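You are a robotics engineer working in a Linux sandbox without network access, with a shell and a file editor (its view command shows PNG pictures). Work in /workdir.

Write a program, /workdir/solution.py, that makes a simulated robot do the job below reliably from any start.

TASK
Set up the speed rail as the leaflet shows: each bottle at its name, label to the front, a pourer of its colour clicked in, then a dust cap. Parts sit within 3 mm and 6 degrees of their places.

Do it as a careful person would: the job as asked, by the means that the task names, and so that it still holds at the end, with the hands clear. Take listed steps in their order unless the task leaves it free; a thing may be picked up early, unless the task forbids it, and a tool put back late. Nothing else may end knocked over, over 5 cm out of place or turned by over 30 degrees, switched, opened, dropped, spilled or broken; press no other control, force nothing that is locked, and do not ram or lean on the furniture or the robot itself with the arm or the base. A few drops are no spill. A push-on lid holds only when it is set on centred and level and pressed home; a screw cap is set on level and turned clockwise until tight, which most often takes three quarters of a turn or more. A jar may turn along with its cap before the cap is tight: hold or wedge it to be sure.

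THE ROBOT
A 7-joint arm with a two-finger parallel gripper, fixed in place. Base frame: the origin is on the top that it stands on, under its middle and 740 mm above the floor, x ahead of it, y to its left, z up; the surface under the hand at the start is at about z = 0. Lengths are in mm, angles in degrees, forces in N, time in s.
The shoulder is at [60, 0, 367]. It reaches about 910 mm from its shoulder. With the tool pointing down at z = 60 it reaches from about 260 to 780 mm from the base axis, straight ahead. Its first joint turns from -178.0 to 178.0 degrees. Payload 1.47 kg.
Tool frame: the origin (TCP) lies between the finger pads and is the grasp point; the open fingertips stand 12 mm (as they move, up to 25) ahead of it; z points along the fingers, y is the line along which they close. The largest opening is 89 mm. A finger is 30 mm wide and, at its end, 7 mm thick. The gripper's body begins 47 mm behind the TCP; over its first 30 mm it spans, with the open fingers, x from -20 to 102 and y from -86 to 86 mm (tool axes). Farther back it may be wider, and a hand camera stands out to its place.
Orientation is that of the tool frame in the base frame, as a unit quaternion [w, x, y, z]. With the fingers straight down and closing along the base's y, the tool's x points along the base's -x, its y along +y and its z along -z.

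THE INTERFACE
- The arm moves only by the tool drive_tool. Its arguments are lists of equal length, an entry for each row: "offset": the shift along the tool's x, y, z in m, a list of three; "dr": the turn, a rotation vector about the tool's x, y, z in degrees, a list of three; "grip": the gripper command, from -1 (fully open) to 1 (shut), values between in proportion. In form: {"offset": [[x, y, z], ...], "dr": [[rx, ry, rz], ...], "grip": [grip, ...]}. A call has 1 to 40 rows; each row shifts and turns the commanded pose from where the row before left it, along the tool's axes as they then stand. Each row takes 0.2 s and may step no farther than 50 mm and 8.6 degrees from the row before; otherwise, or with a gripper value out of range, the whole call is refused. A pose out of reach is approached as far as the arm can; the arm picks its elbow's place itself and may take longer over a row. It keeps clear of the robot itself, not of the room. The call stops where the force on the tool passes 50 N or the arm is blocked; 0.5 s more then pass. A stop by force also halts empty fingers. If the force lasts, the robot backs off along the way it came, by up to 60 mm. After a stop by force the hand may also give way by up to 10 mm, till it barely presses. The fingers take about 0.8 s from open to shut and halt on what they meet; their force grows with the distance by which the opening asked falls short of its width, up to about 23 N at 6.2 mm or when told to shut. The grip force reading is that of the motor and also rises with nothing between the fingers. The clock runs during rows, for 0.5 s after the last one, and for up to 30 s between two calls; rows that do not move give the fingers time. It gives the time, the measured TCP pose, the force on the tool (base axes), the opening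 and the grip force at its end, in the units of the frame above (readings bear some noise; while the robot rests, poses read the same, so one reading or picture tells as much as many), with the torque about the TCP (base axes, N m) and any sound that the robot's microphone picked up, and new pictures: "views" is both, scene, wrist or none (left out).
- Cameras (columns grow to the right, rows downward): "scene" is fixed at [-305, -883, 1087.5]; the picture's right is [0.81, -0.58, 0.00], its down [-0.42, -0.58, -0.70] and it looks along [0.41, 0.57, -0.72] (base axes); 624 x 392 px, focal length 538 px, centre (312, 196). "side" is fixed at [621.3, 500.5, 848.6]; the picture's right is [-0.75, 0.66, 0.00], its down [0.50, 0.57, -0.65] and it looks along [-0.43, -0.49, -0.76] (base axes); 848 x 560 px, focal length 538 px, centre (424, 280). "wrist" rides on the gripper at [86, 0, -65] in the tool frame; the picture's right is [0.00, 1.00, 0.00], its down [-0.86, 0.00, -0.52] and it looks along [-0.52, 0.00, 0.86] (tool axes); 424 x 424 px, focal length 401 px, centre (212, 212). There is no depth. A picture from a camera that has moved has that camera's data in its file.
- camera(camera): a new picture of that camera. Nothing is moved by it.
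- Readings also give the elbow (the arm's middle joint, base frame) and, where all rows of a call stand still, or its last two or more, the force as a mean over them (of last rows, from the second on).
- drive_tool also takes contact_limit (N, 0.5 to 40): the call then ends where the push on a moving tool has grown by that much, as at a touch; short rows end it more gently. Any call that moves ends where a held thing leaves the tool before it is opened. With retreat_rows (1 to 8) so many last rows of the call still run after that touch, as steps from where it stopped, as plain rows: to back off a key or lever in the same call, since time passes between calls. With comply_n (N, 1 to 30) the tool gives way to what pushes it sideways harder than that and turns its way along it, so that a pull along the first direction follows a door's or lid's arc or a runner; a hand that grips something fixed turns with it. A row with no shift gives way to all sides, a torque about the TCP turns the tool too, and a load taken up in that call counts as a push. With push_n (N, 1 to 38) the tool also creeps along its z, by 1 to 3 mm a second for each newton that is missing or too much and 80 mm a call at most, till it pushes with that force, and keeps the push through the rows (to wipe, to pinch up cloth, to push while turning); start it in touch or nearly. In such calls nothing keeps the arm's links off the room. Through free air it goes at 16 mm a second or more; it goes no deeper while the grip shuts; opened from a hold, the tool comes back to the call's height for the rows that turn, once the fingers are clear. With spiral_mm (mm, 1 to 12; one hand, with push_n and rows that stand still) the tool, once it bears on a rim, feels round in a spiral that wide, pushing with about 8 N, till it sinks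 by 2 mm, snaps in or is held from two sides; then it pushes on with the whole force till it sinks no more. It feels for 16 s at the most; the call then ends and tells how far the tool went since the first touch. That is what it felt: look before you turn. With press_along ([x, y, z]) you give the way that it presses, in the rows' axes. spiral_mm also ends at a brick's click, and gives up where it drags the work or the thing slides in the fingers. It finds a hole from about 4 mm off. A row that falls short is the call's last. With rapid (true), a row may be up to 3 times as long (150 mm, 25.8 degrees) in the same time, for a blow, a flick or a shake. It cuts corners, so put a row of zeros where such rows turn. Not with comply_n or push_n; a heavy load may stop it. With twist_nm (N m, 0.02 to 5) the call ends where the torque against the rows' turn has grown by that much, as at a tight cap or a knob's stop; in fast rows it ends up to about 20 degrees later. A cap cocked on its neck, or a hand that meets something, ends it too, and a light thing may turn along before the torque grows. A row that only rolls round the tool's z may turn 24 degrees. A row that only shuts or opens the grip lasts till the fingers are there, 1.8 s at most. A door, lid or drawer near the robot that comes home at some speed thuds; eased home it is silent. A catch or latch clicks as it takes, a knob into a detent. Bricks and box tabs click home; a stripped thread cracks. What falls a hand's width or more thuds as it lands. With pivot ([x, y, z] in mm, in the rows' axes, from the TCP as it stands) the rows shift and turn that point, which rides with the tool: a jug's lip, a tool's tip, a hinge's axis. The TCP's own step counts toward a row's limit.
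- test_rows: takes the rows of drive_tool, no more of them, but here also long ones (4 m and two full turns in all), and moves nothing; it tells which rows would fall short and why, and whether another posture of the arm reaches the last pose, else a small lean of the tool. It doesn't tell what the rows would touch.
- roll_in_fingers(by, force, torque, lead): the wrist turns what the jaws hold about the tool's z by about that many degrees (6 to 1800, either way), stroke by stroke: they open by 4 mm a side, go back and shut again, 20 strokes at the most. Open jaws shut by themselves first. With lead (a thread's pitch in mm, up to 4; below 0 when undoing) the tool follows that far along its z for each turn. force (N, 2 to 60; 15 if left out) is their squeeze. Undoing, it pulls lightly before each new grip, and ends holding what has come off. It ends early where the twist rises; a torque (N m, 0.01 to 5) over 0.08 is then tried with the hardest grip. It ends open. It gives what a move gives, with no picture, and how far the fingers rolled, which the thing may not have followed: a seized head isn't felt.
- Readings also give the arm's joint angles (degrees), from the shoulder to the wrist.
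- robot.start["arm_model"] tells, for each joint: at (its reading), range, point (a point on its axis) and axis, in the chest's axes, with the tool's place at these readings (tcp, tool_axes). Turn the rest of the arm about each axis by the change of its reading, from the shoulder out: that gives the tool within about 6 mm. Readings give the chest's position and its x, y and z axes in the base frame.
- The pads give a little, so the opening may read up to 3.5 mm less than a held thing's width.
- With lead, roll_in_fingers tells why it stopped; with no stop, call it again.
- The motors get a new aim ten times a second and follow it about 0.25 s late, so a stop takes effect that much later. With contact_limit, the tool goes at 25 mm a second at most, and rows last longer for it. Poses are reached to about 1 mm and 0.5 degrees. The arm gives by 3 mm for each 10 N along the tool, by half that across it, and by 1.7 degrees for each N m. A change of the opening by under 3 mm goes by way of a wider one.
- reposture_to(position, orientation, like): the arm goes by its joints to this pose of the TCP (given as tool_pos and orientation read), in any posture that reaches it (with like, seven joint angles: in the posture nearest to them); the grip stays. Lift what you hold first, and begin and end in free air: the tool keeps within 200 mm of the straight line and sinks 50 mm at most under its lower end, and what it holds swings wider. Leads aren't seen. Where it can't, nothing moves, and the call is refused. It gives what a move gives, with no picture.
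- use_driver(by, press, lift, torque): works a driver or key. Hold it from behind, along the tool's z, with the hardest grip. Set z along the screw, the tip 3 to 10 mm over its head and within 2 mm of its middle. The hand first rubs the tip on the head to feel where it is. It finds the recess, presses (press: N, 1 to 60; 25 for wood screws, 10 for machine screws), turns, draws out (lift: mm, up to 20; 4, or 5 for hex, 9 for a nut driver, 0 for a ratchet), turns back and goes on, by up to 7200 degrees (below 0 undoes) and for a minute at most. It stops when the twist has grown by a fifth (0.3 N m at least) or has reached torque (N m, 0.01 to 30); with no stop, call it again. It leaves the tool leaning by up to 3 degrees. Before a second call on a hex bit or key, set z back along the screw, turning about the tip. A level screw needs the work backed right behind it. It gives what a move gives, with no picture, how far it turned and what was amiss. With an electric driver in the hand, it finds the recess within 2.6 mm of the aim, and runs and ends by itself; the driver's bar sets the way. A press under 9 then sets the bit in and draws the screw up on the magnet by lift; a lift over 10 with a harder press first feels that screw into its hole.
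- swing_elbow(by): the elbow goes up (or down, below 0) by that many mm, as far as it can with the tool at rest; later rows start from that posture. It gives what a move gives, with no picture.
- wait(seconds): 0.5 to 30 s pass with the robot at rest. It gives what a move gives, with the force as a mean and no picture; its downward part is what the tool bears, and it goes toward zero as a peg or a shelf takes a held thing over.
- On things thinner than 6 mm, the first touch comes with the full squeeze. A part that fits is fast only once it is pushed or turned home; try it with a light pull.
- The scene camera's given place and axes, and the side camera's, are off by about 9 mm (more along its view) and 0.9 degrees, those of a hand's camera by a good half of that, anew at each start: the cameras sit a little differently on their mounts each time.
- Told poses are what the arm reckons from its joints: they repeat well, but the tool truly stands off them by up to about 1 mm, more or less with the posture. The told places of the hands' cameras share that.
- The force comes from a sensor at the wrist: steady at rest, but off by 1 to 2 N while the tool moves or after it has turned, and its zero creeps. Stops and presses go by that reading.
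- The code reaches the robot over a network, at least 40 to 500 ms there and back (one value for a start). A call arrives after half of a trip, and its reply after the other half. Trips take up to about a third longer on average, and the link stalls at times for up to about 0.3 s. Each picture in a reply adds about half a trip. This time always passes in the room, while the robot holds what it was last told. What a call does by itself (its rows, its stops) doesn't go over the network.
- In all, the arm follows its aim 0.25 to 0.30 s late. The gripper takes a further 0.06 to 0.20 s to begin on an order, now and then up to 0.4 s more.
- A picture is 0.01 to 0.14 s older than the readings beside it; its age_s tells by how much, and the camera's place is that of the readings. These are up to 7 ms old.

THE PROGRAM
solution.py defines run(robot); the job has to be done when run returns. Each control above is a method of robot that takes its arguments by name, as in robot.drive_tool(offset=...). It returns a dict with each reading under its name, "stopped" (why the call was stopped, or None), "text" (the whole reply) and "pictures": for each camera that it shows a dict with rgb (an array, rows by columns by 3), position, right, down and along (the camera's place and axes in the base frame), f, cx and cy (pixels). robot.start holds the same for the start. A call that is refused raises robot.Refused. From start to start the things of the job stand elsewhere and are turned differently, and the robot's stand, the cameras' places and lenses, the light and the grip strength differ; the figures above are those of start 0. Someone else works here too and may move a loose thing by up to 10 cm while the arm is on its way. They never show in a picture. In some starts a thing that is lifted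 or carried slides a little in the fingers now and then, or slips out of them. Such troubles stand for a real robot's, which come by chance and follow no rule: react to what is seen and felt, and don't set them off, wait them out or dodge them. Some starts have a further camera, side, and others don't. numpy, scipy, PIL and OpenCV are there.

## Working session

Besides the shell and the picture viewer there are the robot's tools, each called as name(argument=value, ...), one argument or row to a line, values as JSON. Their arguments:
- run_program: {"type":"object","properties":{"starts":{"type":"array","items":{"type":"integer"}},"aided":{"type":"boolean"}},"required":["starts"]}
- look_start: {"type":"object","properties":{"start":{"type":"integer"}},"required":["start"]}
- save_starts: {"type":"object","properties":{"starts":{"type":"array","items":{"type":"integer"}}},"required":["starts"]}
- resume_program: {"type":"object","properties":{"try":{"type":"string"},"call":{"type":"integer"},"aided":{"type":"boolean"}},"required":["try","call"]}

Start 0 reads:
clock: 0.0
tool_pos: [397.0, -349.1, 301.0]
orientation: [0.0, 0.0, 1.0, 0.0]
contact_force: [0.0, 0.0, 0.0]
moment: [0.0, 0.0, 0.0]
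grip_width: 88.8
grip_force: 0.0
joint angles: [-42.7, 4.4, -3.3, 116.2, 0.3, 59.4, 133.8]
elbow: [113.0, -52.8, 655.1]
chest position: [0.0, -0.0, 367.1]
chest axes: [[1.0, -0.0004, 0.0], [0.0004, 1.0, 0.0], [0.0, 0.0, 1.0]]
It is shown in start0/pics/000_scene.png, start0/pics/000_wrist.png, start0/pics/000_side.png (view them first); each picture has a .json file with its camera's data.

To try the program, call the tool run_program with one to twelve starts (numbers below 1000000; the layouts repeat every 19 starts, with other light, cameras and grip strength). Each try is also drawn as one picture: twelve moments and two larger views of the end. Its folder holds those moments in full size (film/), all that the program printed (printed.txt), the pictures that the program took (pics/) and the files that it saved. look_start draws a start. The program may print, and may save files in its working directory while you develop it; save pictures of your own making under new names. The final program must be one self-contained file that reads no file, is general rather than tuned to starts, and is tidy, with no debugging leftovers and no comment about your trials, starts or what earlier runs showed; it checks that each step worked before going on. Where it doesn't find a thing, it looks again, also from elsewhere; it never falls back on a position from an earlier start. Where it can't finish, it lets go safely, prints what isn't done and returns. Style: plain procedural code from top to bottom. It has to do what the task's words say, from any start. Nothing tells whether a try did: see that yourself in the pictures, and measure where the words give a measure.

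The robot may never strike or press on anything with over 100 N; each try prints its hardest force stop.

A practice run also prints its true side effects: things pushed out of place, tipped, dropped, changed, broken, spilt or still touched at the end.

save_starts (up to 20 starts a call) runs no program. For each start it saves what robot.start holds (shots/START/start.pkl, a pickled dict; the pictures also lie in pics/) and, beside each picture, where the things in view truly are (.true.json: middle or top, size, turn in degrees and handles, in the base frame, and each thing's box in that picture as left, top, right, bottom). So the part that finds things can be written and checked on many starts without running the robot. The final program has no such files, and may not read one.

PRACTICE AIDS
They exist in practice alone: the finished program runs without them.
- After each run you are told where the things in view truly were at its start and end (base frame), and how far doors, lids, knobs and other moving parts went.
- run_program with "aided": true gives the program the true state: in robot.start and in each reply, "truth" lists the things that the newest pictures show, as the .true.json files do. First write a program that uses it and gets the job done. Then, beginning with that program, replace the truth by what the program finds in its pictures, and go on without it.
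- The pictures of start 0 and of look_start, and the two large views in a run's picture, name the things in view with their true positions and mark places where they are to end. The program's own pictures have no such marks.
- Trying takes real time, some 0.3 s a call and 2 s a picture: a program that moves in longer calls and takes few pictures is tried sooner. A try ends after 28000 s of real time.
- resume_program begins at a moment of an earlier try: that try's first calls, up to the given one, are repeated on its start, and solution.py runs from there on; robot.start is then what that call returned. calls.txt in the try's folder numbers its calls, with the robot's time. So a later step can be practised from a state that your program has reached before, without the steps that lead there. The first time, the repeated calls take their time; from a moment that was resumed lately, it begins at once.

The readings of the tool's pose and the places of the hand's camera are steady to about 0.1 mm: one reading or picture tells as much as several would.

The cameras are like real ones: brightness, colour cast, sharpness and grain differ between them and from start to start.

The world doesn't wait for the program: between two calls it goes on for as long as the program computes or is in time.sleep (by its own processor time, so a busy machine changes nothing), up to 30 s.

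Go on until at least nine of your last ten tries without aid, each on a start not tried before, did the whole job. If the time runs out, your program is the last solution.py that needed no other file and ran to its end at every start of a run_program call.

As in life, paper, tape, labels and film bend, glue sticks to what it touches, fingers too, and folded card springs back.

View /workdir/start0/pics/000_scene.png

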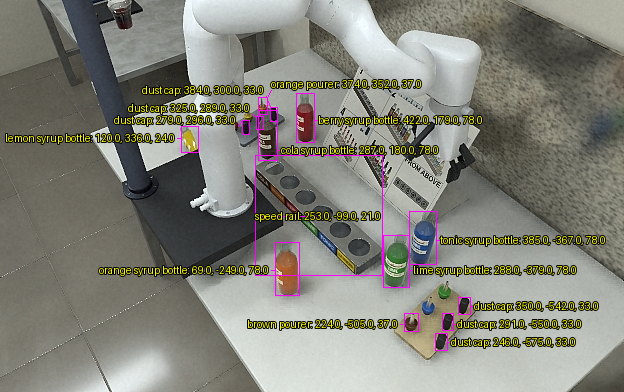

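View /workdir/start0/pics/000_wrist.png

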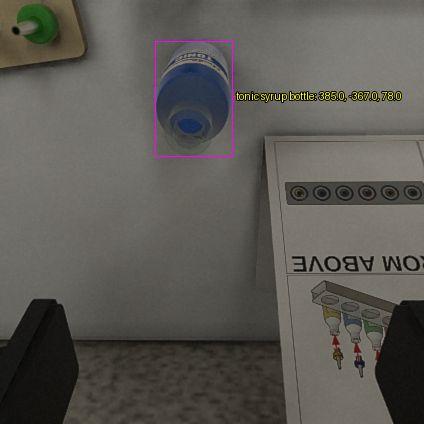

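View /workdir/start0/pics/000_side.png

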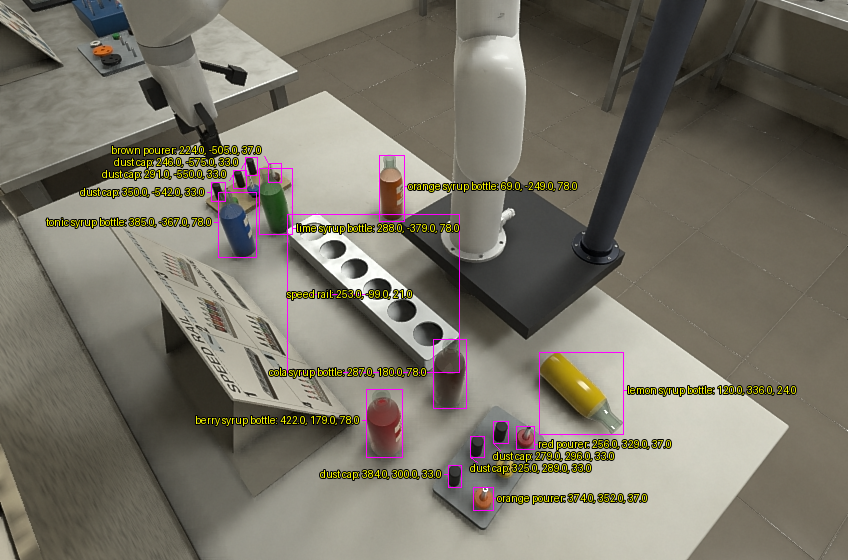

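```bash
cd /workdir; find . -type f | head -100; for f in start0/pics/*.json; do echo $f; cat $f; echo; done; nproc; free -g; python3 -c "import cv2, scipy, numpy, sys; print(cv2.__version__, scipy.__version__, numpy.__version__, sys.version)"; pip list 2>/dev/null
```

```text
./start0/pics/000_scene.png
./start0/pics/000_wrist.json
./start0/pics/000_scene.json
./start0/pics/000_wrist.png
./start0/pics/000_side.json
./start0/pics/000_side.png
start0/pics/000_scene.json
{"position": [-305.0, -883.0, 1087.5], "right": [0.8141, -0.5808, 0.0], "down": [-0.4162, -0.5834, -0.6974], "along": [0.405, 0.5677, -0.7167], "f": 538.5, "cx": 312.0, "cy": 196.0, "age_s": 0.112}
start0/pics/000_side.json
{"position": [621.3, 500.5, 848.6], "right": [-0.7547, 0.656, 0.0], "down": [0.4972, 0.5719, -0.6525], "along": [-0.4281, -0.4924, -0.7578], "f": 537.7, "cx": 424.0, "cy": 280.0, "age_s": 0.086}
start0/pics/000_wrist.json
{"position": [309.9, -348.6, 366.3], "right": [0.0005, 1.0, -0.0007], "down": [0.8555, -0.0001, 0.5177], "along": [0.5177, -0.0008, -0.8555], "f": 400.7, "cx": 212.0, "cy": 212.0, "age_s": 0.112}
2
               total        used        free      shared  buff/cache   available
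Mem:               3           0           3           0           0           3
Swap:              0           0           0
4.12.0 1.16.1 2.3.5 3.13.15 (main, Aug  5 2026, 12:25:43) [GCC 15.3.0]
```

save_starts(
  starts=[0,1,2,3,4,5,6,7,8,9,10,11,12,13,14,15,16,17,18],
)

```text
shots/0: start.pkl, pics/000_scene.true.json, pics/000_wrist.true.json, pics/000_side.true.json
shots/1: start.pkl, pics/000_scene.true.json, pics/000_wrist.true.json, pics/000_side.true.json
shots/2: start.pkl, pics/000_scene.true.json, pics/000_wrist.true.json, pics/000_side.true.json
shots/3: start.pkl, pics/000_scene.true.json, pics/000_wrist.true.json, pics/000_side.true.json
shots/4: start.pkl, pics/000_scene.true.json, pics/000_wrist.true.json, pics/000_side.true.json
shots/5: start.pkl, pics/000_scene.true.json, pics/000_wrist.true.json, pics/000_side.true.json
shots/6: start.pkl, pics/000_scene.true.json, pics/000_wrist.true.json, pics/000_side.true.json
shots/7: start.pkl, pics/000_scene.true.json, pics/000_wrist.true.json, pics/000_side.true.json
shots/8: start.pkl, pics/000_scene.true.json, pics/000_wrist.true.json, pics/000_side.true.json
shots/9: start.pkl, pics/000_scene.true.json, pics/000_wrist.true.json, pics/000_side.true.json
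shots/10: start.pkl, pics/000_scene.true.json, pics/000_wrist.true.json, pics/000_side.true.json
shots/11: start.pkl, pics/000_scene.true.json, pics/000_wrist.true.json, pics/000_side.true.json
shots/12: start.pkl, pics/000_scene.true.json, pics/000_wrist.true.json, pics/000_side.true.json
shots/13: start.pkl, pics/000_scene.true.json, pics/000_wrist.true.json, pics/000_side.true.json
shots/14: start.pkl, pics/000_scene.true.json, pics/000_wrist.true.json, pics/000_side.true.json
shots/15: start.pkl, pics/000_scene.true.json, pics/000_wrist.true.json, pics/000_side.true.json
shots/16: start.pkl, pics/000_scene.true.json, pics/000_wrist.true.json, pics/000_side.true.json
shots/17: start.pkl, pics/000_scene.true.json, pics/000_wrist.true.json, pics/000_side.true.json
shots/18: start.pkl, pics/000_scene.true.json, pics/000_wrist.true.json, pics/000_side.true.json
```

look_start(
  start=1,
)

```text
clock: 0.0
tool_pos: [526.4, -8.3, 318.3]
orientation: [0.0, 0.001, 1.0, 0.0]
contact_force: [0.0, 0.0, 0.0]
moment: [0.0, 0.0, 0.0]
grip_width: 88.8
grip_force: 0.0
joint angles: [-83.8, 34.6, 96.2, 116.2, -36.4, 72.0, -153.4]
elbow: [128.9, -154.9, 611.1]
chest position: [-0.1, 0.1, 367.1]
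chest axes: [[1.0, -0.0004, 0.0], [0.0004, 1.0, 0.0], [0.0, 0.0, 1.0]]
pictures: runs/002_start1/pics/000_scene.png, runs/002_start1/pics/000_wrist.png, runs/002_start1/pics/000_side.png
```

```bash
cd /workdir; ls shots/0 shots/0/pics; cat shots/0/pics/000_scene.true.json; echo; cat shots/0/pics/000_side.true.json; echo; cat shots/0/pics/000_wrist.true.json; python3 -c "
import pickle
d=pickle.load(open('shots/0/start.pkl','rb'))
for k,v in d.items():
    if k=='pictures':
        for c,p in v.items(): print(c,{a:(b if a!='rgb' else b.shape) for a,b in p.items()})
    else: print(k,v)
"
```

```text
shots/0:
pics
start.pkl

shots/0/pics:
000_scene.json
000_scene.png
000_scene.true.json
000_side.json
000_side.png
000_side.true.json
000_wrist.json
000_wrist.png
000_wrist.true.json
{"time_s": 0.0, "things": [{"name": "speed rail", "centre": [253.0, -99.0, 21.0], "size": [444.0, 84.0, 42.0], "yaw": -88.0, "tilt": 0, "foot_top_z": [0.0, 42.0], "box": [255, 155, 382, 275]}, {"name": "cola syrup bottle", "centre": [287.0, 180.0, 78.0], "size": [52.0, 52.0, 156.0], "yaw": -76.0, "tilt": 0, "foot_top_z": [0.0, 156.0], "box": [258, 110, 277, 160]}, {"name": "dust cap", "centre": [246.0, -575.0, 33.0], "size": [19.0, 19.0, 41.0], "yaw": 161.0, "tilt": 0, "foot_top_z": [12.0, 53.0], "box": [435, 333, 447, 350]}, {"name": "orange syrup bottle", "centre": [69.0, -249.0, 78.0], "size": [52.0, 52.0, 156.0], "yaw": -124.0, "tilt": 0, "foot_top_z": [0.0, 156.0], "box": [275, 242, 299, 295]}, {"name": "dust cap", "centre": [279.0, 296.0, 33.0], "size": [19.0, 19.0, 41.0], "yaw": -170.0, "tilt": 0, "foot_top_z": [12.0, 53.0], "box": [242, 120, 249, 134]}, {"name": "berry syrup bottle", "centre": [422.0, 179.0, 78.0], "size": [52.0, 52.0, 156.0], "yaw": -112.0, "tilt": 0, "foot_top_z": [0.0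, 156.0], "box": [296, 93, 314, 142]}, {"name": "dust cap", "centre": [325.0, 289.0, 33.0], "size": [19.0, 19.0, 41.0], "yaw": -79.0, "tilt": 0, "foot_top_z": [12.0, 53.0], "box": [256, 116, 263, 129]}, {"name": "lime syrup bottle", "centre": [288.0, -379.0, 78.0], "size": [52.0, 52.0, 156.0], "yaw": -60.0, "tilt": 0, "foot_top_z": [0.0, 156.0], "box": [383, 235, 409, 287]}, {"name": "dust cap", "centre": [291.0, -550.0, 33.0], "size": [19.0, 19.0, 41.0], "yaw": -82.0, "tilt": 0, "foot_top_z": [12.0, 53.0], "box": [442, 313, 453, 330]}, {"name": "tonic syrup bottle", "centre": [385.0, -367.0, 78.0], "size": [52.0, 52.0, 156.0], "yaw": -89.0, "tilt": 0, "foot_top_z": [0.0, 156.0], "box": [409, 211, 436, 264]}, {"name": "dust cap", "centre": [350.0, -542.0, 33.0], "size": [19.0, 19.0, 41.0], "yaw": -82.0, "tilt": 0, "foot_top_z": [12.0, 53.0], "box": [458, 297, 470, 314]}, {"name": "lemon syrup bottle", "centre": [120.0, 336.0, 24.0], "size": [52.0, 52.0, 156.0], "yaw": 175.0, "tilt": 91, "foot_top_z": [-13.0, 61.0], "box": [181, 126, 198, 152]}, {"name": "dust cap", "centre": [384.0, 300.0, 33.0], "size": [19.0, 19.0, 41.0], "yaw": -79.0, "tilt": 0, "foot_top_z": [12.0, 53.0], "box": [270, 107, 277, 121]}, {"name": "brown pourer", "centre": [224.0, -505.0, 37.0], "size": [28.0, 28.0, 66.0], "yaw": -172.0, "tilt": 0, "foot_top_z": [4.0, 70.0], "box": [404, 313, 418, 331]}, {"name": "orange pourer", "centre": [374.0, 352.0, 37.0], "size": [28.0, 28.0, 66.0], "yaw": -169.0, "tilt": 0, "foot_top_z": [4.0, 70.0], "box": [258, 97, 267, 114]}, {"name": "red pourer", "centre": [256.0, 329.0, 37.0], "size": [28.0, 28.0, 66.0], "yaw": -169.0, "tilt": 0, "foot_top_z": [4.0, 70.0]}]}
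{"time_s": 0.0, "things": [{"name": "speed rail", "centre": [253.0, -99.0, 21.0], "size": [444.0, 84.0, 42.0], "yaw": -88.0, "tilt": 0, "foot_top_z": [0.0, 42.0], "box": [287, 214, 459, 372]}, {"name": "cola syrup bottle", "centre": [287.0, 180.0, 78.0], "size": [52.0, 52.0, 156.0], "yaw": -76.0, "tilt": 0, "foot_top_z": [0.0, 156.0], "box": [433, 339, 466, 408]}, {"name": "dust cap", "centre": [246.0, -575.0, 33.0], "size": [19.0, 19.0, 41.0], "yaw": 161.0, "tilt": 0, "foot_top_z": [12.0, 53.0], "box": [245, 157, 257, 175]}, {"name": "orange syrup bottle", "centre": [69.0, -249.0, 78.0], "size": [52.0, 52.0, 156.0], "yaw": -124.0, "tilt": 0, "foot_top_z": [0.0, 156.0], "box": [379, 155, 404, 221]}, {"name": "dust cap", "centre": [279.0, 296.0, 33.0], "size": [19.0, 19.0, 41.0], "yaw": -170.0, "tilt": 0, "foot_top_z": [12.0, 53.0], "box": [493, 421, 508, 443]}, {"name": "berry syrup bottle", "centre": [422.0, 179.0, 78.0], "size": [52.0, 52.0, 156.0], "yaw": -112.0, "tilt": 0, "foot_top_z": [0.0, 156.0], "box": [366, 389, 402, 457]}, {"name": "dust cap", "centre": [325.0, 289.0, 33.0], "size": [19.0, 19.0, 41.0], "yaw": -79.0, "tilt": 0, "foot_top_z": [12.0, 53.0], "box": [470, 436, 484, 457]}, {"name": "lime syrup bottle", "centre": [288.0, -379.0, 78.0], "size": [52.0, 52.0, 156.0], "yaw": -60.0, "tilt": 0, "foot_top_z": [0.0, 156.0], "box": [259, 168, 292, 234]}, {"name": "dust cap", "centre": [291.0, -550.0, 33.0], "size": [19.0, 19.0, 41.0], "yaw": -82.0, "tilt": 0, "foot_top_z": [12.0, 53.0], "box": [233, 170, 246, 188]}, {"name": "tonic syrup bottle", "centre": [385.0, -367.0, 78.0], "size": [52.0, 52.0, 156.0], "yaw": -89.0, "tilt": 0, "foot_top_z": [0.0, 156.0], "box": [218, 192, 256, 257]}, {"name": "dust cap", "centre": [350.0, -542.0, 33.0], "size": [19.0, 19.0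, 41.0], "yaw": -82.0, "tilt": 0, "foot_top_z": [12.0, 53.0], "box": [211, 182, 225, 201]}, {"name": "lemon syrup bottle", "centre": [120.0, 336.0, 24.0], "size": [52.0, 52.0, 156.0], "yaw": 175.0, "tilt": 91, "foot_top_z": [-13.0, 61.0], "box": [539, 352, 623, 434]}, {"name": "dust cap", "centre": [384.0, 300.0, 33.0], "size": [19.0, 19.0, 41.0], "yaw": -79.0, "tilt": 0, "foot_top_z": [12.0, 53.0], "box": [448, 465, 461, 487]}, {"name": "brown pourer", "centre": [224.0, -505.0, 37.0], "size": [28.0, 28.0, 66.0], "yaw": -172.0, "tilt": 0, "foot_top_z": [4.0, 70.0], "box": [268, 163, 281, 182]}, {"name": "orange pourer", "centre": [374.0, 352.0, 37.0], "size": [28.0, 28.0, 66.0], "yaw": -169.0, "tilt": 0, "foot_top_z": [4.0, 70.0], "box": [473, 487, 493, 510]}, {"name": "red pourer", "centre": [256.0, 329.0, 37.0], "size": [28.0, 28.0, 66.0], "yaw": -169.0, "tilt": 0, "foot_top_z": [4.0, 70.0], "box": [516, 426, 534, 449]}]}
{"time_s": 0.0, "things": [{"name": "speed rail", "centre": [253.0, -99.0, 21.0], "size": [444.0, 84.0, 42.0], "yaw": -88.0, "tilt": 0, "foot_top_z": [0.0, 42.0]}, {"name": "cola syrup bottle", "centre": [287.0, 180.0, 78.0], "size": [52.0, 52.0, 156.0], "yaw": -76.0, "tilt": 0, "foot_top_z": [0.0, 156.0]}, {"name": "dust cap", "centre": [246.0, -575.0, 33.0], "size": [19.0, 19.0, 41.0], "yaw": 161.0, "tilt": 0, "foot_top_z": [12.0, 53.0]}, {"name": "orange syrup bottle", "centre": [69.0, -249.0, 78.0], "size": [52.0, 52.0, 156.0], "yaw": -124.0, "tilt": 0, "foot_top_z": [0.0, 156.0]}, {"name": "dust cap", "centre": [279.0, 296.0, 33.0], "size": [19.0, 19.0, 41.0], "yaw": -170.0, "tilt": 0, "foot_top_z": [12.0, 53.0]}, {"name": "berry syrup bottle", "centre": [422.0, 179.0, 78.0], "size": [52.0, 52.0, 156.0], "yaw": -112.0, "tilt": 0, "foot_top_z": [0.0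, 156.0]}, {"name": "dust cap", "centre": [325.0, 289.0, 33.0], "size": [19.0, 19.0, 41.0], "yaw": -79.0, "tilt": 0, "foot_top_z": [12.0, 53.0]}, {"name": "lime syrup bottle", "centre": [288.0, -379.0, 78.0], "size": [52.0, 52.0, 156.0], "yaw": -60.0, "tilt": 0, "foot_top_z": [0.0, 156.0]}, {"name": "dust cap", "centre": [291.0, -550.0, 33.0], "size": [19.0, 19.0, 41.0], "yaw": -82.0, "tilt": 0, "foot_top_z": [12.0, 53.0]}, {"name": "tonic syrup bottle", "centre": [385.0, -367.0, 78.0], "size": [52.0, 52.0, 156.0], "yaw": -89.0, "tilt": 0, "foot_top_z": [0.0, 156.0], "box": [155, 41, 232, 156]}, {"name": "dust cap", "centre": [350.0, -542.0, 33.0], "size": [19.0, 19.0, 41.0], "yaw": -82.0, "tilt": 0, "foot_top_z": [12.0, 53.0]}, {"name": "lemon syrup bottle", "centre": [120.0, 336.0, 24.0], "size": [52.0, 52.0, 156.0], "yaw": 175.0, "tilt": 91, "foot_top_z": [-13.0, 61.0]}, {"name": "dust cap", "centre": [384.0, 300.0, 33.0], "size": [19.0, 19.0, 41.0], "yaw": -79.0, "tilt": 0, "foot_top_z": [12.0, 53.0]}, {"name": "brown pourer", "centre": [224.0, -505.0, 37.0], "size": [28.0, 28.0, 66.0], "yaw": -172.0, "tilt": 0, "foot_top_z": [4.0, 70.0]}, {"name": "orange pourer", "centre": [374.0, 352.0, 37.0], "size": [28.0, 28.0, 66.0], "yaw": -169.0, "tilt": 0, "foot_top_z": [4.0, 70.0]}, {"name": "red pourer", "centre": [256.0, 329.0, 37.0], "size": [28.0, 28.0, 66.0], "yaw": -169.0, "tilt": 0, "foot_top_z": [4.0, 70.0]}]}stopped None
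text clock: 0.0
tool_pos: [397.0, -349.1, 301.0]
orientation: [0.0, 0.0, 1.0, 0.0]
contact_force: [0.0, 0.0, 0.0]
moment: [0.0, 0.0, 0.0]
grip_width: 88.8
grip_force: 0.0
joint angles: [-42.7, 4.4, -3.3, 116.2, 0.3, 59.4, 133.8]
elbow: [113.0, -52.8, 655.1]
chest position: [0.0, -0.0, 367.1]
chest axes: [[1.0, -0.0004, 0.0], [0.0004, 1.0, 0.0], [0.0, 0.0, 1.0]]
clock 0.0
tool_pos [397.0, -349.1, 301.0]
orientation [0.0, 0.0, 1.0, 0.0]
contact_force [0.0, 0.0, 0.0]
moment [0.0, 0.0, 0.0]
grip_width 88.8
grip_force 0.0
joint angles [-42.7, 4.4, -3.3, 116.2, 0.3, 59.4, 133.8]
elbow [113.0, -52.8, 655.1]
chest position [0.0, -0.0, 367.1]
chest axes [[1.0, -0.0004, 0.0], [0.0004, 1.0, 0.0], [0.0, 0.0, 1.0]]
scene {'position': array([-305. , -883. , 1087.5]), 'right': array([ 0.8141, -0.5808,  0.    ]), 'down': array([-0.4162, -0.5834, -0.6974]), 'along': array([ 0.405 ,  0.5677, -0.7167]), 'f': 538.5, 'cx': 312.0, 'cy': 196.0, 'age_s': 0.112, 'rgb': (392, 624, 3)}
wrist {'position': array([ 309.9, -348.6,  366.3]), 'right': array([ 5.e-04,  1.e+00, -7.e-04]), 'down': array([ 8.555e-01, -1.000e-04,  5.177e-01]), 'along': array([ 5.177e-01, -8.000e-04, -8.555e-01]), 'f': 400.7, 'cx': 212.0, 'cy': 212.0, 'age_s': 0.112, 'rgb': (424, 424, 3)}
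side {'position': array([621.3, 500.5, 848.6]), 'right': array([-0.7547,  0.656 ,  0.    ]), 'down': array([ 0.4972,  0.5719, -0.6525]), 'along': array([-0.4281, -0.4924, -0.7578]), 'f': 537.7, 'cx': 424.0, 'cy': 280.0, 'age_s': 0.086, 'rgb': (560, 848, 3)}
arm_model {'at': [-42.74, 4.4, -3.34, 116.16, 0.31, 59.44, 133.78], 'range': [[-175.0, 175.0], [-116.0, 118.0], [-175.0, 175.0], [-3.0, 181.0], [-175.0, 175.0], [-95.0, 178.0], [-175.0, 175.0]], 'point': [[60.0, 0.0, 0.0], [60.0, 0.0, 0.0], [76.5, -15.3, 292.2], [112.8, -53.0, 288.2], [344.4, -294.1, 180.8], [344.4, -294.1, 180.8], [397.1, -348.9, 83.8]], 'axis': [[0.0, 0.0, 1.0], [0.6786, 0.7345, 0.0], [0.0563, -0.0521, 0.9971], [0.7201, 0.6938, -0.0045], [0.5959, -0.6218, -0.5083], [0.722, 0.6919, 0.0002], [0.0002, 0.0, -1.0]], 'slides': [False, False, False, False, False, False, False], 'tcp': [397.1, -348.9, -66.0], 'tool_axes': [[-1.0, 0.0001, -0.0002], [0.0001, 1.0, 0.0], [0.0002, 0.0, -1.0]]}
```

View /workdir/runs/002_start1/pics/000_scene.png

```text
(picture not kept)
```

View /workdir/runs/002_start1/pics/000_side.png

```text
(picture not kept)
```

```bash
cd /workdir; mkdir -p tmp; cat > tmp/sheet.py <<'E'
import pickle, json, numpy as np, cv2
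from PIL import Image
for cam in ['scene','side']:
    ims=[]
    for s in range(19):
        d=pickle.load(open(f'shots/{s}/start.pkl','rb'))
        p=d['pictures'].get(cam)
        if p is None: print(s,'no',cam); continue
        im=p['rgb'].copy()
        if cam=='scene': print(s, d['tool_pos'], d['joint angles'], p['position'], p['f'], im.shape, d['pictures']['wrist']['f'], d['pictures']['wrist']['rgb'].shape, d['chest position'])
        im=cv2.resize(im,(624,392),interpolation=cv2.INTER_AREA)
        cv2.putText(im,str(s),(5,25),0,0.9,(255,255,0),2)
        ims.append(im)
    while len(ims)%9: ims.append(np.zeros_like(ims[0]))
    for k in range(len(ims)//9):
        Image.fromarray(np.vstack([np.hstack(ims[k*9+r*3:k*9+r*3+3]) for r in range(3)])).save(f'tmp/sheet_{cam}{k}.png')
for s in range(19):
    t=json.load(open(f'shots/{s}/pics/000_scene.true.json'))['things']
    print('---',s)
    print('; '.join(f"{x['name'].replace(' syrup bottle','')} {[int(v) for v in x['centre']]} y{int(x['yaw'])} t{x['tilt']}" for x in t if 'cap' not in x['name'] and 'pourer' not in x['name']), {tuple(x['size']) for x in t})
E
python3 tmp/sheet.py
```

```text
0 [397.0, -349.1, 301.0] [-42.7, 4.4, -3.3, 116.2, 0.3, 59.4, 133.8] [-305.  -883.  1087.5] 538.5 (392, 624, 3) 400.7 (424, 424, 3) [0.0, -0.0, 367.1]
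1 [526.4, -8.3, 318.3] [-83.8, 34.6, 96.2, 116.2, -36.4, 72.0, -153.4] [ 421.3 1026.7 1087.5] 481.9 (392, 624, 3) 400.7 (424, 424, 3) [-0.1, 0.1, 367.1]
2 [344.4, 310.1, 283.3] [40.2, -6.3, 7.1, 131.4, 1.0, 54.9, -133.2] [ 111.2 -708.1  740.2] 407.9 (392, 624, 3) 400.7 (424, 424, 3) [0.0, 0.1, 366.9]
3 [223.7, 396.5, 251.6] [61.6, -2.1, 6.0, 132.5, 0.3, 49.6, -112.6] [  17.4 -693.2  684.4] 411.2 (392, 624, 3) 400.7 (424, 424, 3) [-0.0, 0.0, 366.9]
4 [363.5, 363.7, 265.5] [44.0, 4.8, 6.3, 121.9, -0.6, 53.3, -129.4] [ 447.5 -470.   954.1] 331.5 (392, 624, 3) 400.7 (424, 424, 3) [-0.1, 0.0, 366.9]
5 [425.3, -183.1, 323.5] [-38.8, -11.6, 11.6, 129.6, 2.6, 61.7, 151.3] [ 86.  904.2 663.9] 419.1 (392, 624, 3) 400.7 (424, 424, 3) [-0.1, 0.1, 366.9]
6 [370.4, 125.5, 288.8] [66.7, -31.9, -41.1, 145.7, -23.2, 61.6, -138.2] [ 403.2 -772.6 1181.1] 538.5 (392, 624, 3) 400.7 (424, 424, 3) [0.0, 0.2, 367.0]
7 [385.9, -204.3, 299.9] [-53.3, -15.4, 20.1, 136.6, 6.2, 58.0, 142.9] [ 35.2 763.2 683.3] 391.9 (392, 624, 3) 400.7 (424, 424, 3) [0.0, 0.1, 367.0]
8 [484.0, 225.4, 275.9] [7.5, 5.5, 21.0, 119.6, -2.4, 55.3, -150.2] [155.1 767.  921.4] 354.0 (392, 624, 3) 400.7 (424, 424, 3) [-0.0, -0.1, 367.0]
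9 [252.4, -253.4, 309.3] [-59.2, -29.3, 5.8, 147.1, 3.2, 62.1, 124.3] [418.5 490.3 952.9] 353.8 (392, 624, 3) 400.7 (424, 424, 3) [-0.0, -0.1, 366.9]
10 [456.6, 77.9, 336.8] [91.5, -40.7, -65.6, 126.3, -37.6, 76.6, -137.4] [112.3 570.8 927.4] 334.7 (392, 624, 3) 400.7 (424, 424, 3) [0.0, 0.1, 366.9]
11 [334.6, -226.9, 293.1] [-49.8, -20.1, 9.7, 142.6, 4.0, 57.2, 137.1] [-330.  -357.9  893.9] 369.5 (392, 624, 3) 400.7 (424, 424, 3) [0.0, -0.0, 367.1]
12 [293.1, -246.1, 273.6] [-52.3, -21.9, 5.5, 147.6, 2.5, 54.2, 131.4] [  94.3 -962.7  656.6] 417.2 (392, 624, 3) 400.7 (424, 424, 3) [0.0, -0.1, 367.0]
13 [446.2, -122.9, 314.4] [-105.7, -52.5, 69.3, 127.3, 48.6, 81.7, 123.0] [377.9 595.6 901. ] 412.9 (392, 624, 3) 400.7 (424, 424, 3) [-0.1, -0.0, 367.1]
14 [529.2, -71.1, 258.6] [-85.0, 43.6, 89.3, 118.8, -47.6, 69.1, -154.6] [ 224.9 -642.6  555.5] 255.8 (392, 624, 3) 400.7 (424, 424, 3) [-0.1, -0.0, 367.1]
15 [479.1, 205.6, 330.4] [20.2, -0.6, 5.9, 117.1, 0.0, 63.5, -153.9] [ 447.6 -562.3  836. ] 366.9 (392, 624, 3) 400.7 (424, 424, 3) [-0.1, -0.1, 367.0]
16 [448.4, -116.8, 319.8] [-105.1, -53.0, 68.6, 126.6, 48.7, 82.8, 123.6] [ 485.4 -826.1  744.3] 377.9 (392, 624, 3) 400.7 (424, 424, 3) [-0.1, 0.0, 367.0]
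17 [223.4, 301.3, 342.5] [54.2, -25.6, 6.5, 138.8, 3.1, 66.7, -121.2] [-91.5 813.8 647.2] 460.6 (392, 624, 3) 400.7 (424, 424, 3) [0.1, 0.0, 367.0]
18 [455.3, -83.4, 321.2] [-100.5, -53.9, 68.2, 126.6, 49.0, 83.7, 128.1] [453.2 743.7 896.2] 428.8 (392, 624, 3) 400.7 (424, 424, 3) [0.0, -0.0, 367.1]
--- 0
speed rail [253, -99, 21] y-88 t0; cola [287, 180, 78] y-76 t0; orange [69, -249, 78] y-124 t0; berry [422, 179, 78] y-112 t0; lime [288, -379, 78] y-60 t0; tonic [385, -367, 78] y-89 t0; lemon [120, 336, 24] y175 t91 {(19.0, 19.0, 41.0), (28.0, 28.0, 66.0), (52.0, 52.0, 156.0), (444.0, 84.0, 42.0)}
--- 1
speed rail [215, 104, 21] y-92 t0; cola [299, 391, 78] y-85 t0; orange [116, -197, 78] y-102 t0; berry [426, 368, 78] y45 t0; lime [266, -172, 78] y-53 t0; tonic [421, -175, 78] y-121 t0; lemon [107, 327, 78] y-158 t0 {(19.0, 19.0, 41.0), (28.0, 28.0, 66.0), (52.0, 52.0, 156.0), (444.0, 84.0, 42.0)}
--- 2
speed rail [242, 99, 21] y-106 t0; cola [291, 372, 78] y-73 t0; orange [166, -182, 78] y-111 t0; berry [433, 370, 78] y-106 t0; lime [283, -182, 78] y-97 t0; tonic [426, -163, 78] y-96 t0; lemon [188, 370, 78] y-94 t0 {(19.0, 19.0, 41.0), (28.0, 28.0, 66.0), (52.0, 52.0, 156.0), (444.0, 84.0, 42.0)}
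--- 3
speed rail [252, 103, 21] y-102 t0; cola [287, 380, 78] y-76 t0; orange [172, -177, 78] y-101 t0; berry [386, 354, 78] y-92 t0; lime [267, -182, 78] y-61 t0; tonic [352, -173, 78] y-115 t0; lemon [88, 393, 78] y-117 t0 {(19.0, 19.0, 41.0), (28.0, 28.0, 66.0), (52.0, 52.0, 156.0), (444.0, 84.0, 42.0)}
--- 4
speed rail [293, 48, 21] y-84 t0; cola [287, 330, 78] y-76 t0; orange [113, -199, 78] y-127 t0; berry [448, 335, 78] y-95 t0; lime [287, -230, 78] y-59 t0; tonic [427, -228, 78] y-93 t0; lemon [77, 280, 78] y-120 t0 {(19.0, 19.0, 41.0), (28.0, 28.0, 66.0), (52.0, 52.0, 156.0), (444.0, 84.0, 42.0)}
--- 5
speed rail [266, 95, 21] y-93 t0; cola [289, 385, 78] y-70 t0; orange [130, -198, 78] y-78 t0; berry [443, 381, 78] y-99 t0; lime [287, -180, 78] y-59 t0; tonic [388, -175, 78] y149 t0; lemon [72, 365, 78] y-156 t0 {(19.0, 19.0, 41.0), (28.0, 28.0, 66.0), (52.0, 52.0, 156.0), (444.0, 84.0, 42.0)}
--- 6
speed rail [254, -2, 21] y-77 t0; cola [287, 280, 78] y-76 t0; orange [97, -180, 78] y-82 t0; berry [438, 293, 78] y-90 t0; lime [271, -280, 78] y-63 t0; tonic [375, -279, 78] y-117 t0; lemon [117, 275, 78] y-103 t0 {(19.0, 19.0, 41.0), (28.0, 28.0, 66.0), (52.0, 52.0, 156.0), (444.0, 84.0, 42.0)}
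--- 7
speed rail [275, 0, 21] y-86 t0; cola [377, 186, 78] y-87 t0; orange [127, -187, 78] y-85 t0; berry [290, 282, 78] y-70 t0; lime [154, -278, 78] y-48 t0; tonic [447, -264, 78] y-91 t0; lemon [103, 258, 78] y-146 t0 {(19.0, 19.0, 41.0), (28.0, 28.0, 66.0), (52.0, 52.0, 156.0), (444.0, 84.0, 42.0)}
--- 8
speed rail [219, 99, 21] y-99 t0; cola [287, 380, 78] y-76 t0; orange [127, -209, 78] y-126 t0; berry [413, 391, 78] y-94 t0; lime [287, -180, 78] y-59 t0; tonic [338, -84, 78] y-92 t0; lemon [205, 380, 78] y-125 t0 {(19.0, 19.0, 41.0), (28.0, 28.0, 66.0), (52.0, 52.0, 156.0), (444.0, 84.0, 42.0)}
--- 9
speed rail [266, -4, 21] y-93 t0; cola [292, 286, 78] y-75 t0; orange [106, -257, 78] y-122 t0; berry [387, 268, 78] y-86 t0; lime [287, -280, 78] y-59 t0; tonic [437, -263, 78] y-113 t0; lemon [136, 248, 78] y-152 t0 {(19.0, 19.0, 41.0), (28.0, 28.0, 66.0), (52.0, 52.0, 156.0), (444.0, 84.0, 42.0)}
--- 10
speed rail [236, 45, 21] y-93 t0; cola [285, 318, 78] y-86 t0; orange [129, -185, 78] y-91 t0; berry [375, 265, 78] y-102 t0; lime [287, -230, 78] y-59 t0; tonic [435, -220, 78] y-123 t0; lemon [119, 288, 78] y-157 t0 {(19.0, 19.0, 41.0), (28.0, 28.0, 66.0), (52.0, 52.0, 156.0), (444.0, 84.0, 42.0)}
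--- 11
speed rail [259, -125, 21] y-132 t0; cola [472, 66, 78] y-121 t0; orange [-3, -259, 78] y-143 t0; berry [507, -31, 78] y-140 t0; lime [76, -330, 78] y-104 t0; tonic [190, -421, 78] y-96 t0; lemon [383, 161, 78] y-141 t0 {(19.0, 19.0, 41.0), (28.0, 28.0, 66.0), (52.0, 52.0, 156.0), (444.0, 84.0, 42.0)}
--- 12
speed rail [252, -101, 21] y-91 t0; cola [299, 188, 78] y-77 t0; orange [130, -284, 78] y-145 t0; berry [401, 169, 78] y-131 t0; lime [287, -380, 78] y-63 t0; tonic [364, -264, 78] y141 t0; lemon [180, 180, 78] y-124 t0 {(19.0, 19.0, 41.0), (28.0, 28.0, 66.0), (52.0, 52.0, 156.0), (444.0, 84.0, 42.0)}
--- 13
speed rail [258, -5, 21] y-86 t0; cola [287, 280, 78] y-76 t0; orange [132, -238, 78] y-117 t0; berry [396, 266, 78] y-105 t0; lime [287, -280, 78] y-59 t0; tonic [387, -254, 78] y-95 t0; lemon [118, 282, 78] y-120 t0 {(19.0, 19.0, 41.0), (28.0, 28.0, 66.0), (52.0, 52.0, 156.0), (444.0, 84.0, 42.0)}
--- 14
speed rail [228, 2, 21] y-87 t0; cola [347, 185, 78] y-79 t0; orange [117, -275, 78] y-110 t0; berry [428, 273, 78] y100 t0; lime [225, -273, 78] y-62 t0; tonic [424, -286, 78] y-88 t0; lemon [108, 266, 78] y-95 t0 {(19.0, 19.0, 41.0), (28.0, 28.0, 66.0), (52.0, 52.0, 156.0), (444.0, 84.0, 42.0)}
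--- 15
speed rail [229, 102, 21] y-104 t0; cola [287, 380, 78] y-76 t0; orange [118, -176, 78] y-130 t0; berry [418, 367, 78] y-75 t0; lime [279, -179, 78] y-62 t0; tonic [396, -171, 78] y-114 t0; lemon [97, 393, 78] y-77 t0 {(19.0, 19.0, 41.0), (28.0, 28.0, 66.0), (52.0, 52.0, 156.0), (444.0, 84.0, 42.0)}
--- 16
speed rail [262, -102, 21] y-90 t0; cola [289, 185, 78] y-71 t0; orange [68, -330, 78] y-139 t0; berry [374, 149, 78] y-51 t0; lime [367, -281, 78] y-61 t0; tonic [397, -384, 78] y-68 t0; lemon [-35, 429, 24] y155 t91 {(19.0, 19.0, 41.0), (28.0, 28.0, 66.0), (52.0, 52.0, 156.0), (444.0, 84.0, 42.0)}
--- 17
speed rail [230, 100, 21] y-80 t0; cola [360, 264, 78] y-101 t0; orange [125, -204, 78] y-79 t0; berry [367, 343, 78] y-77 t0; lime [302, -180, 78] y-57 t0; tonic [419, -168, 78] y60 t0; lemon [123, 394, 78] y-157 t0 {(19.0, 19.0, 41.0), (28.0, 28.0, 66.0), (52.0, 52.0, 156.0), (444.0, 84.0, 42.0)}
--- 18
speed rail [238, 99, 21] y-94 t0; cola [366, 283, 78] y-100 t0; orange [107, -190, 78] y-134 t0; berry [346, 365, 78] y-93 t0; lime [372, -93, 78] y-49 t0; tonic [320, -180, 78] y-100 t0; lemon [93, 387, 78] y-92 t0 {(19.0, 19.0, 41.0), (28.0, 28.0, 66.0), (52.0, 52.0, 156.0), (444.0, 84.0, 42.0)}
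```

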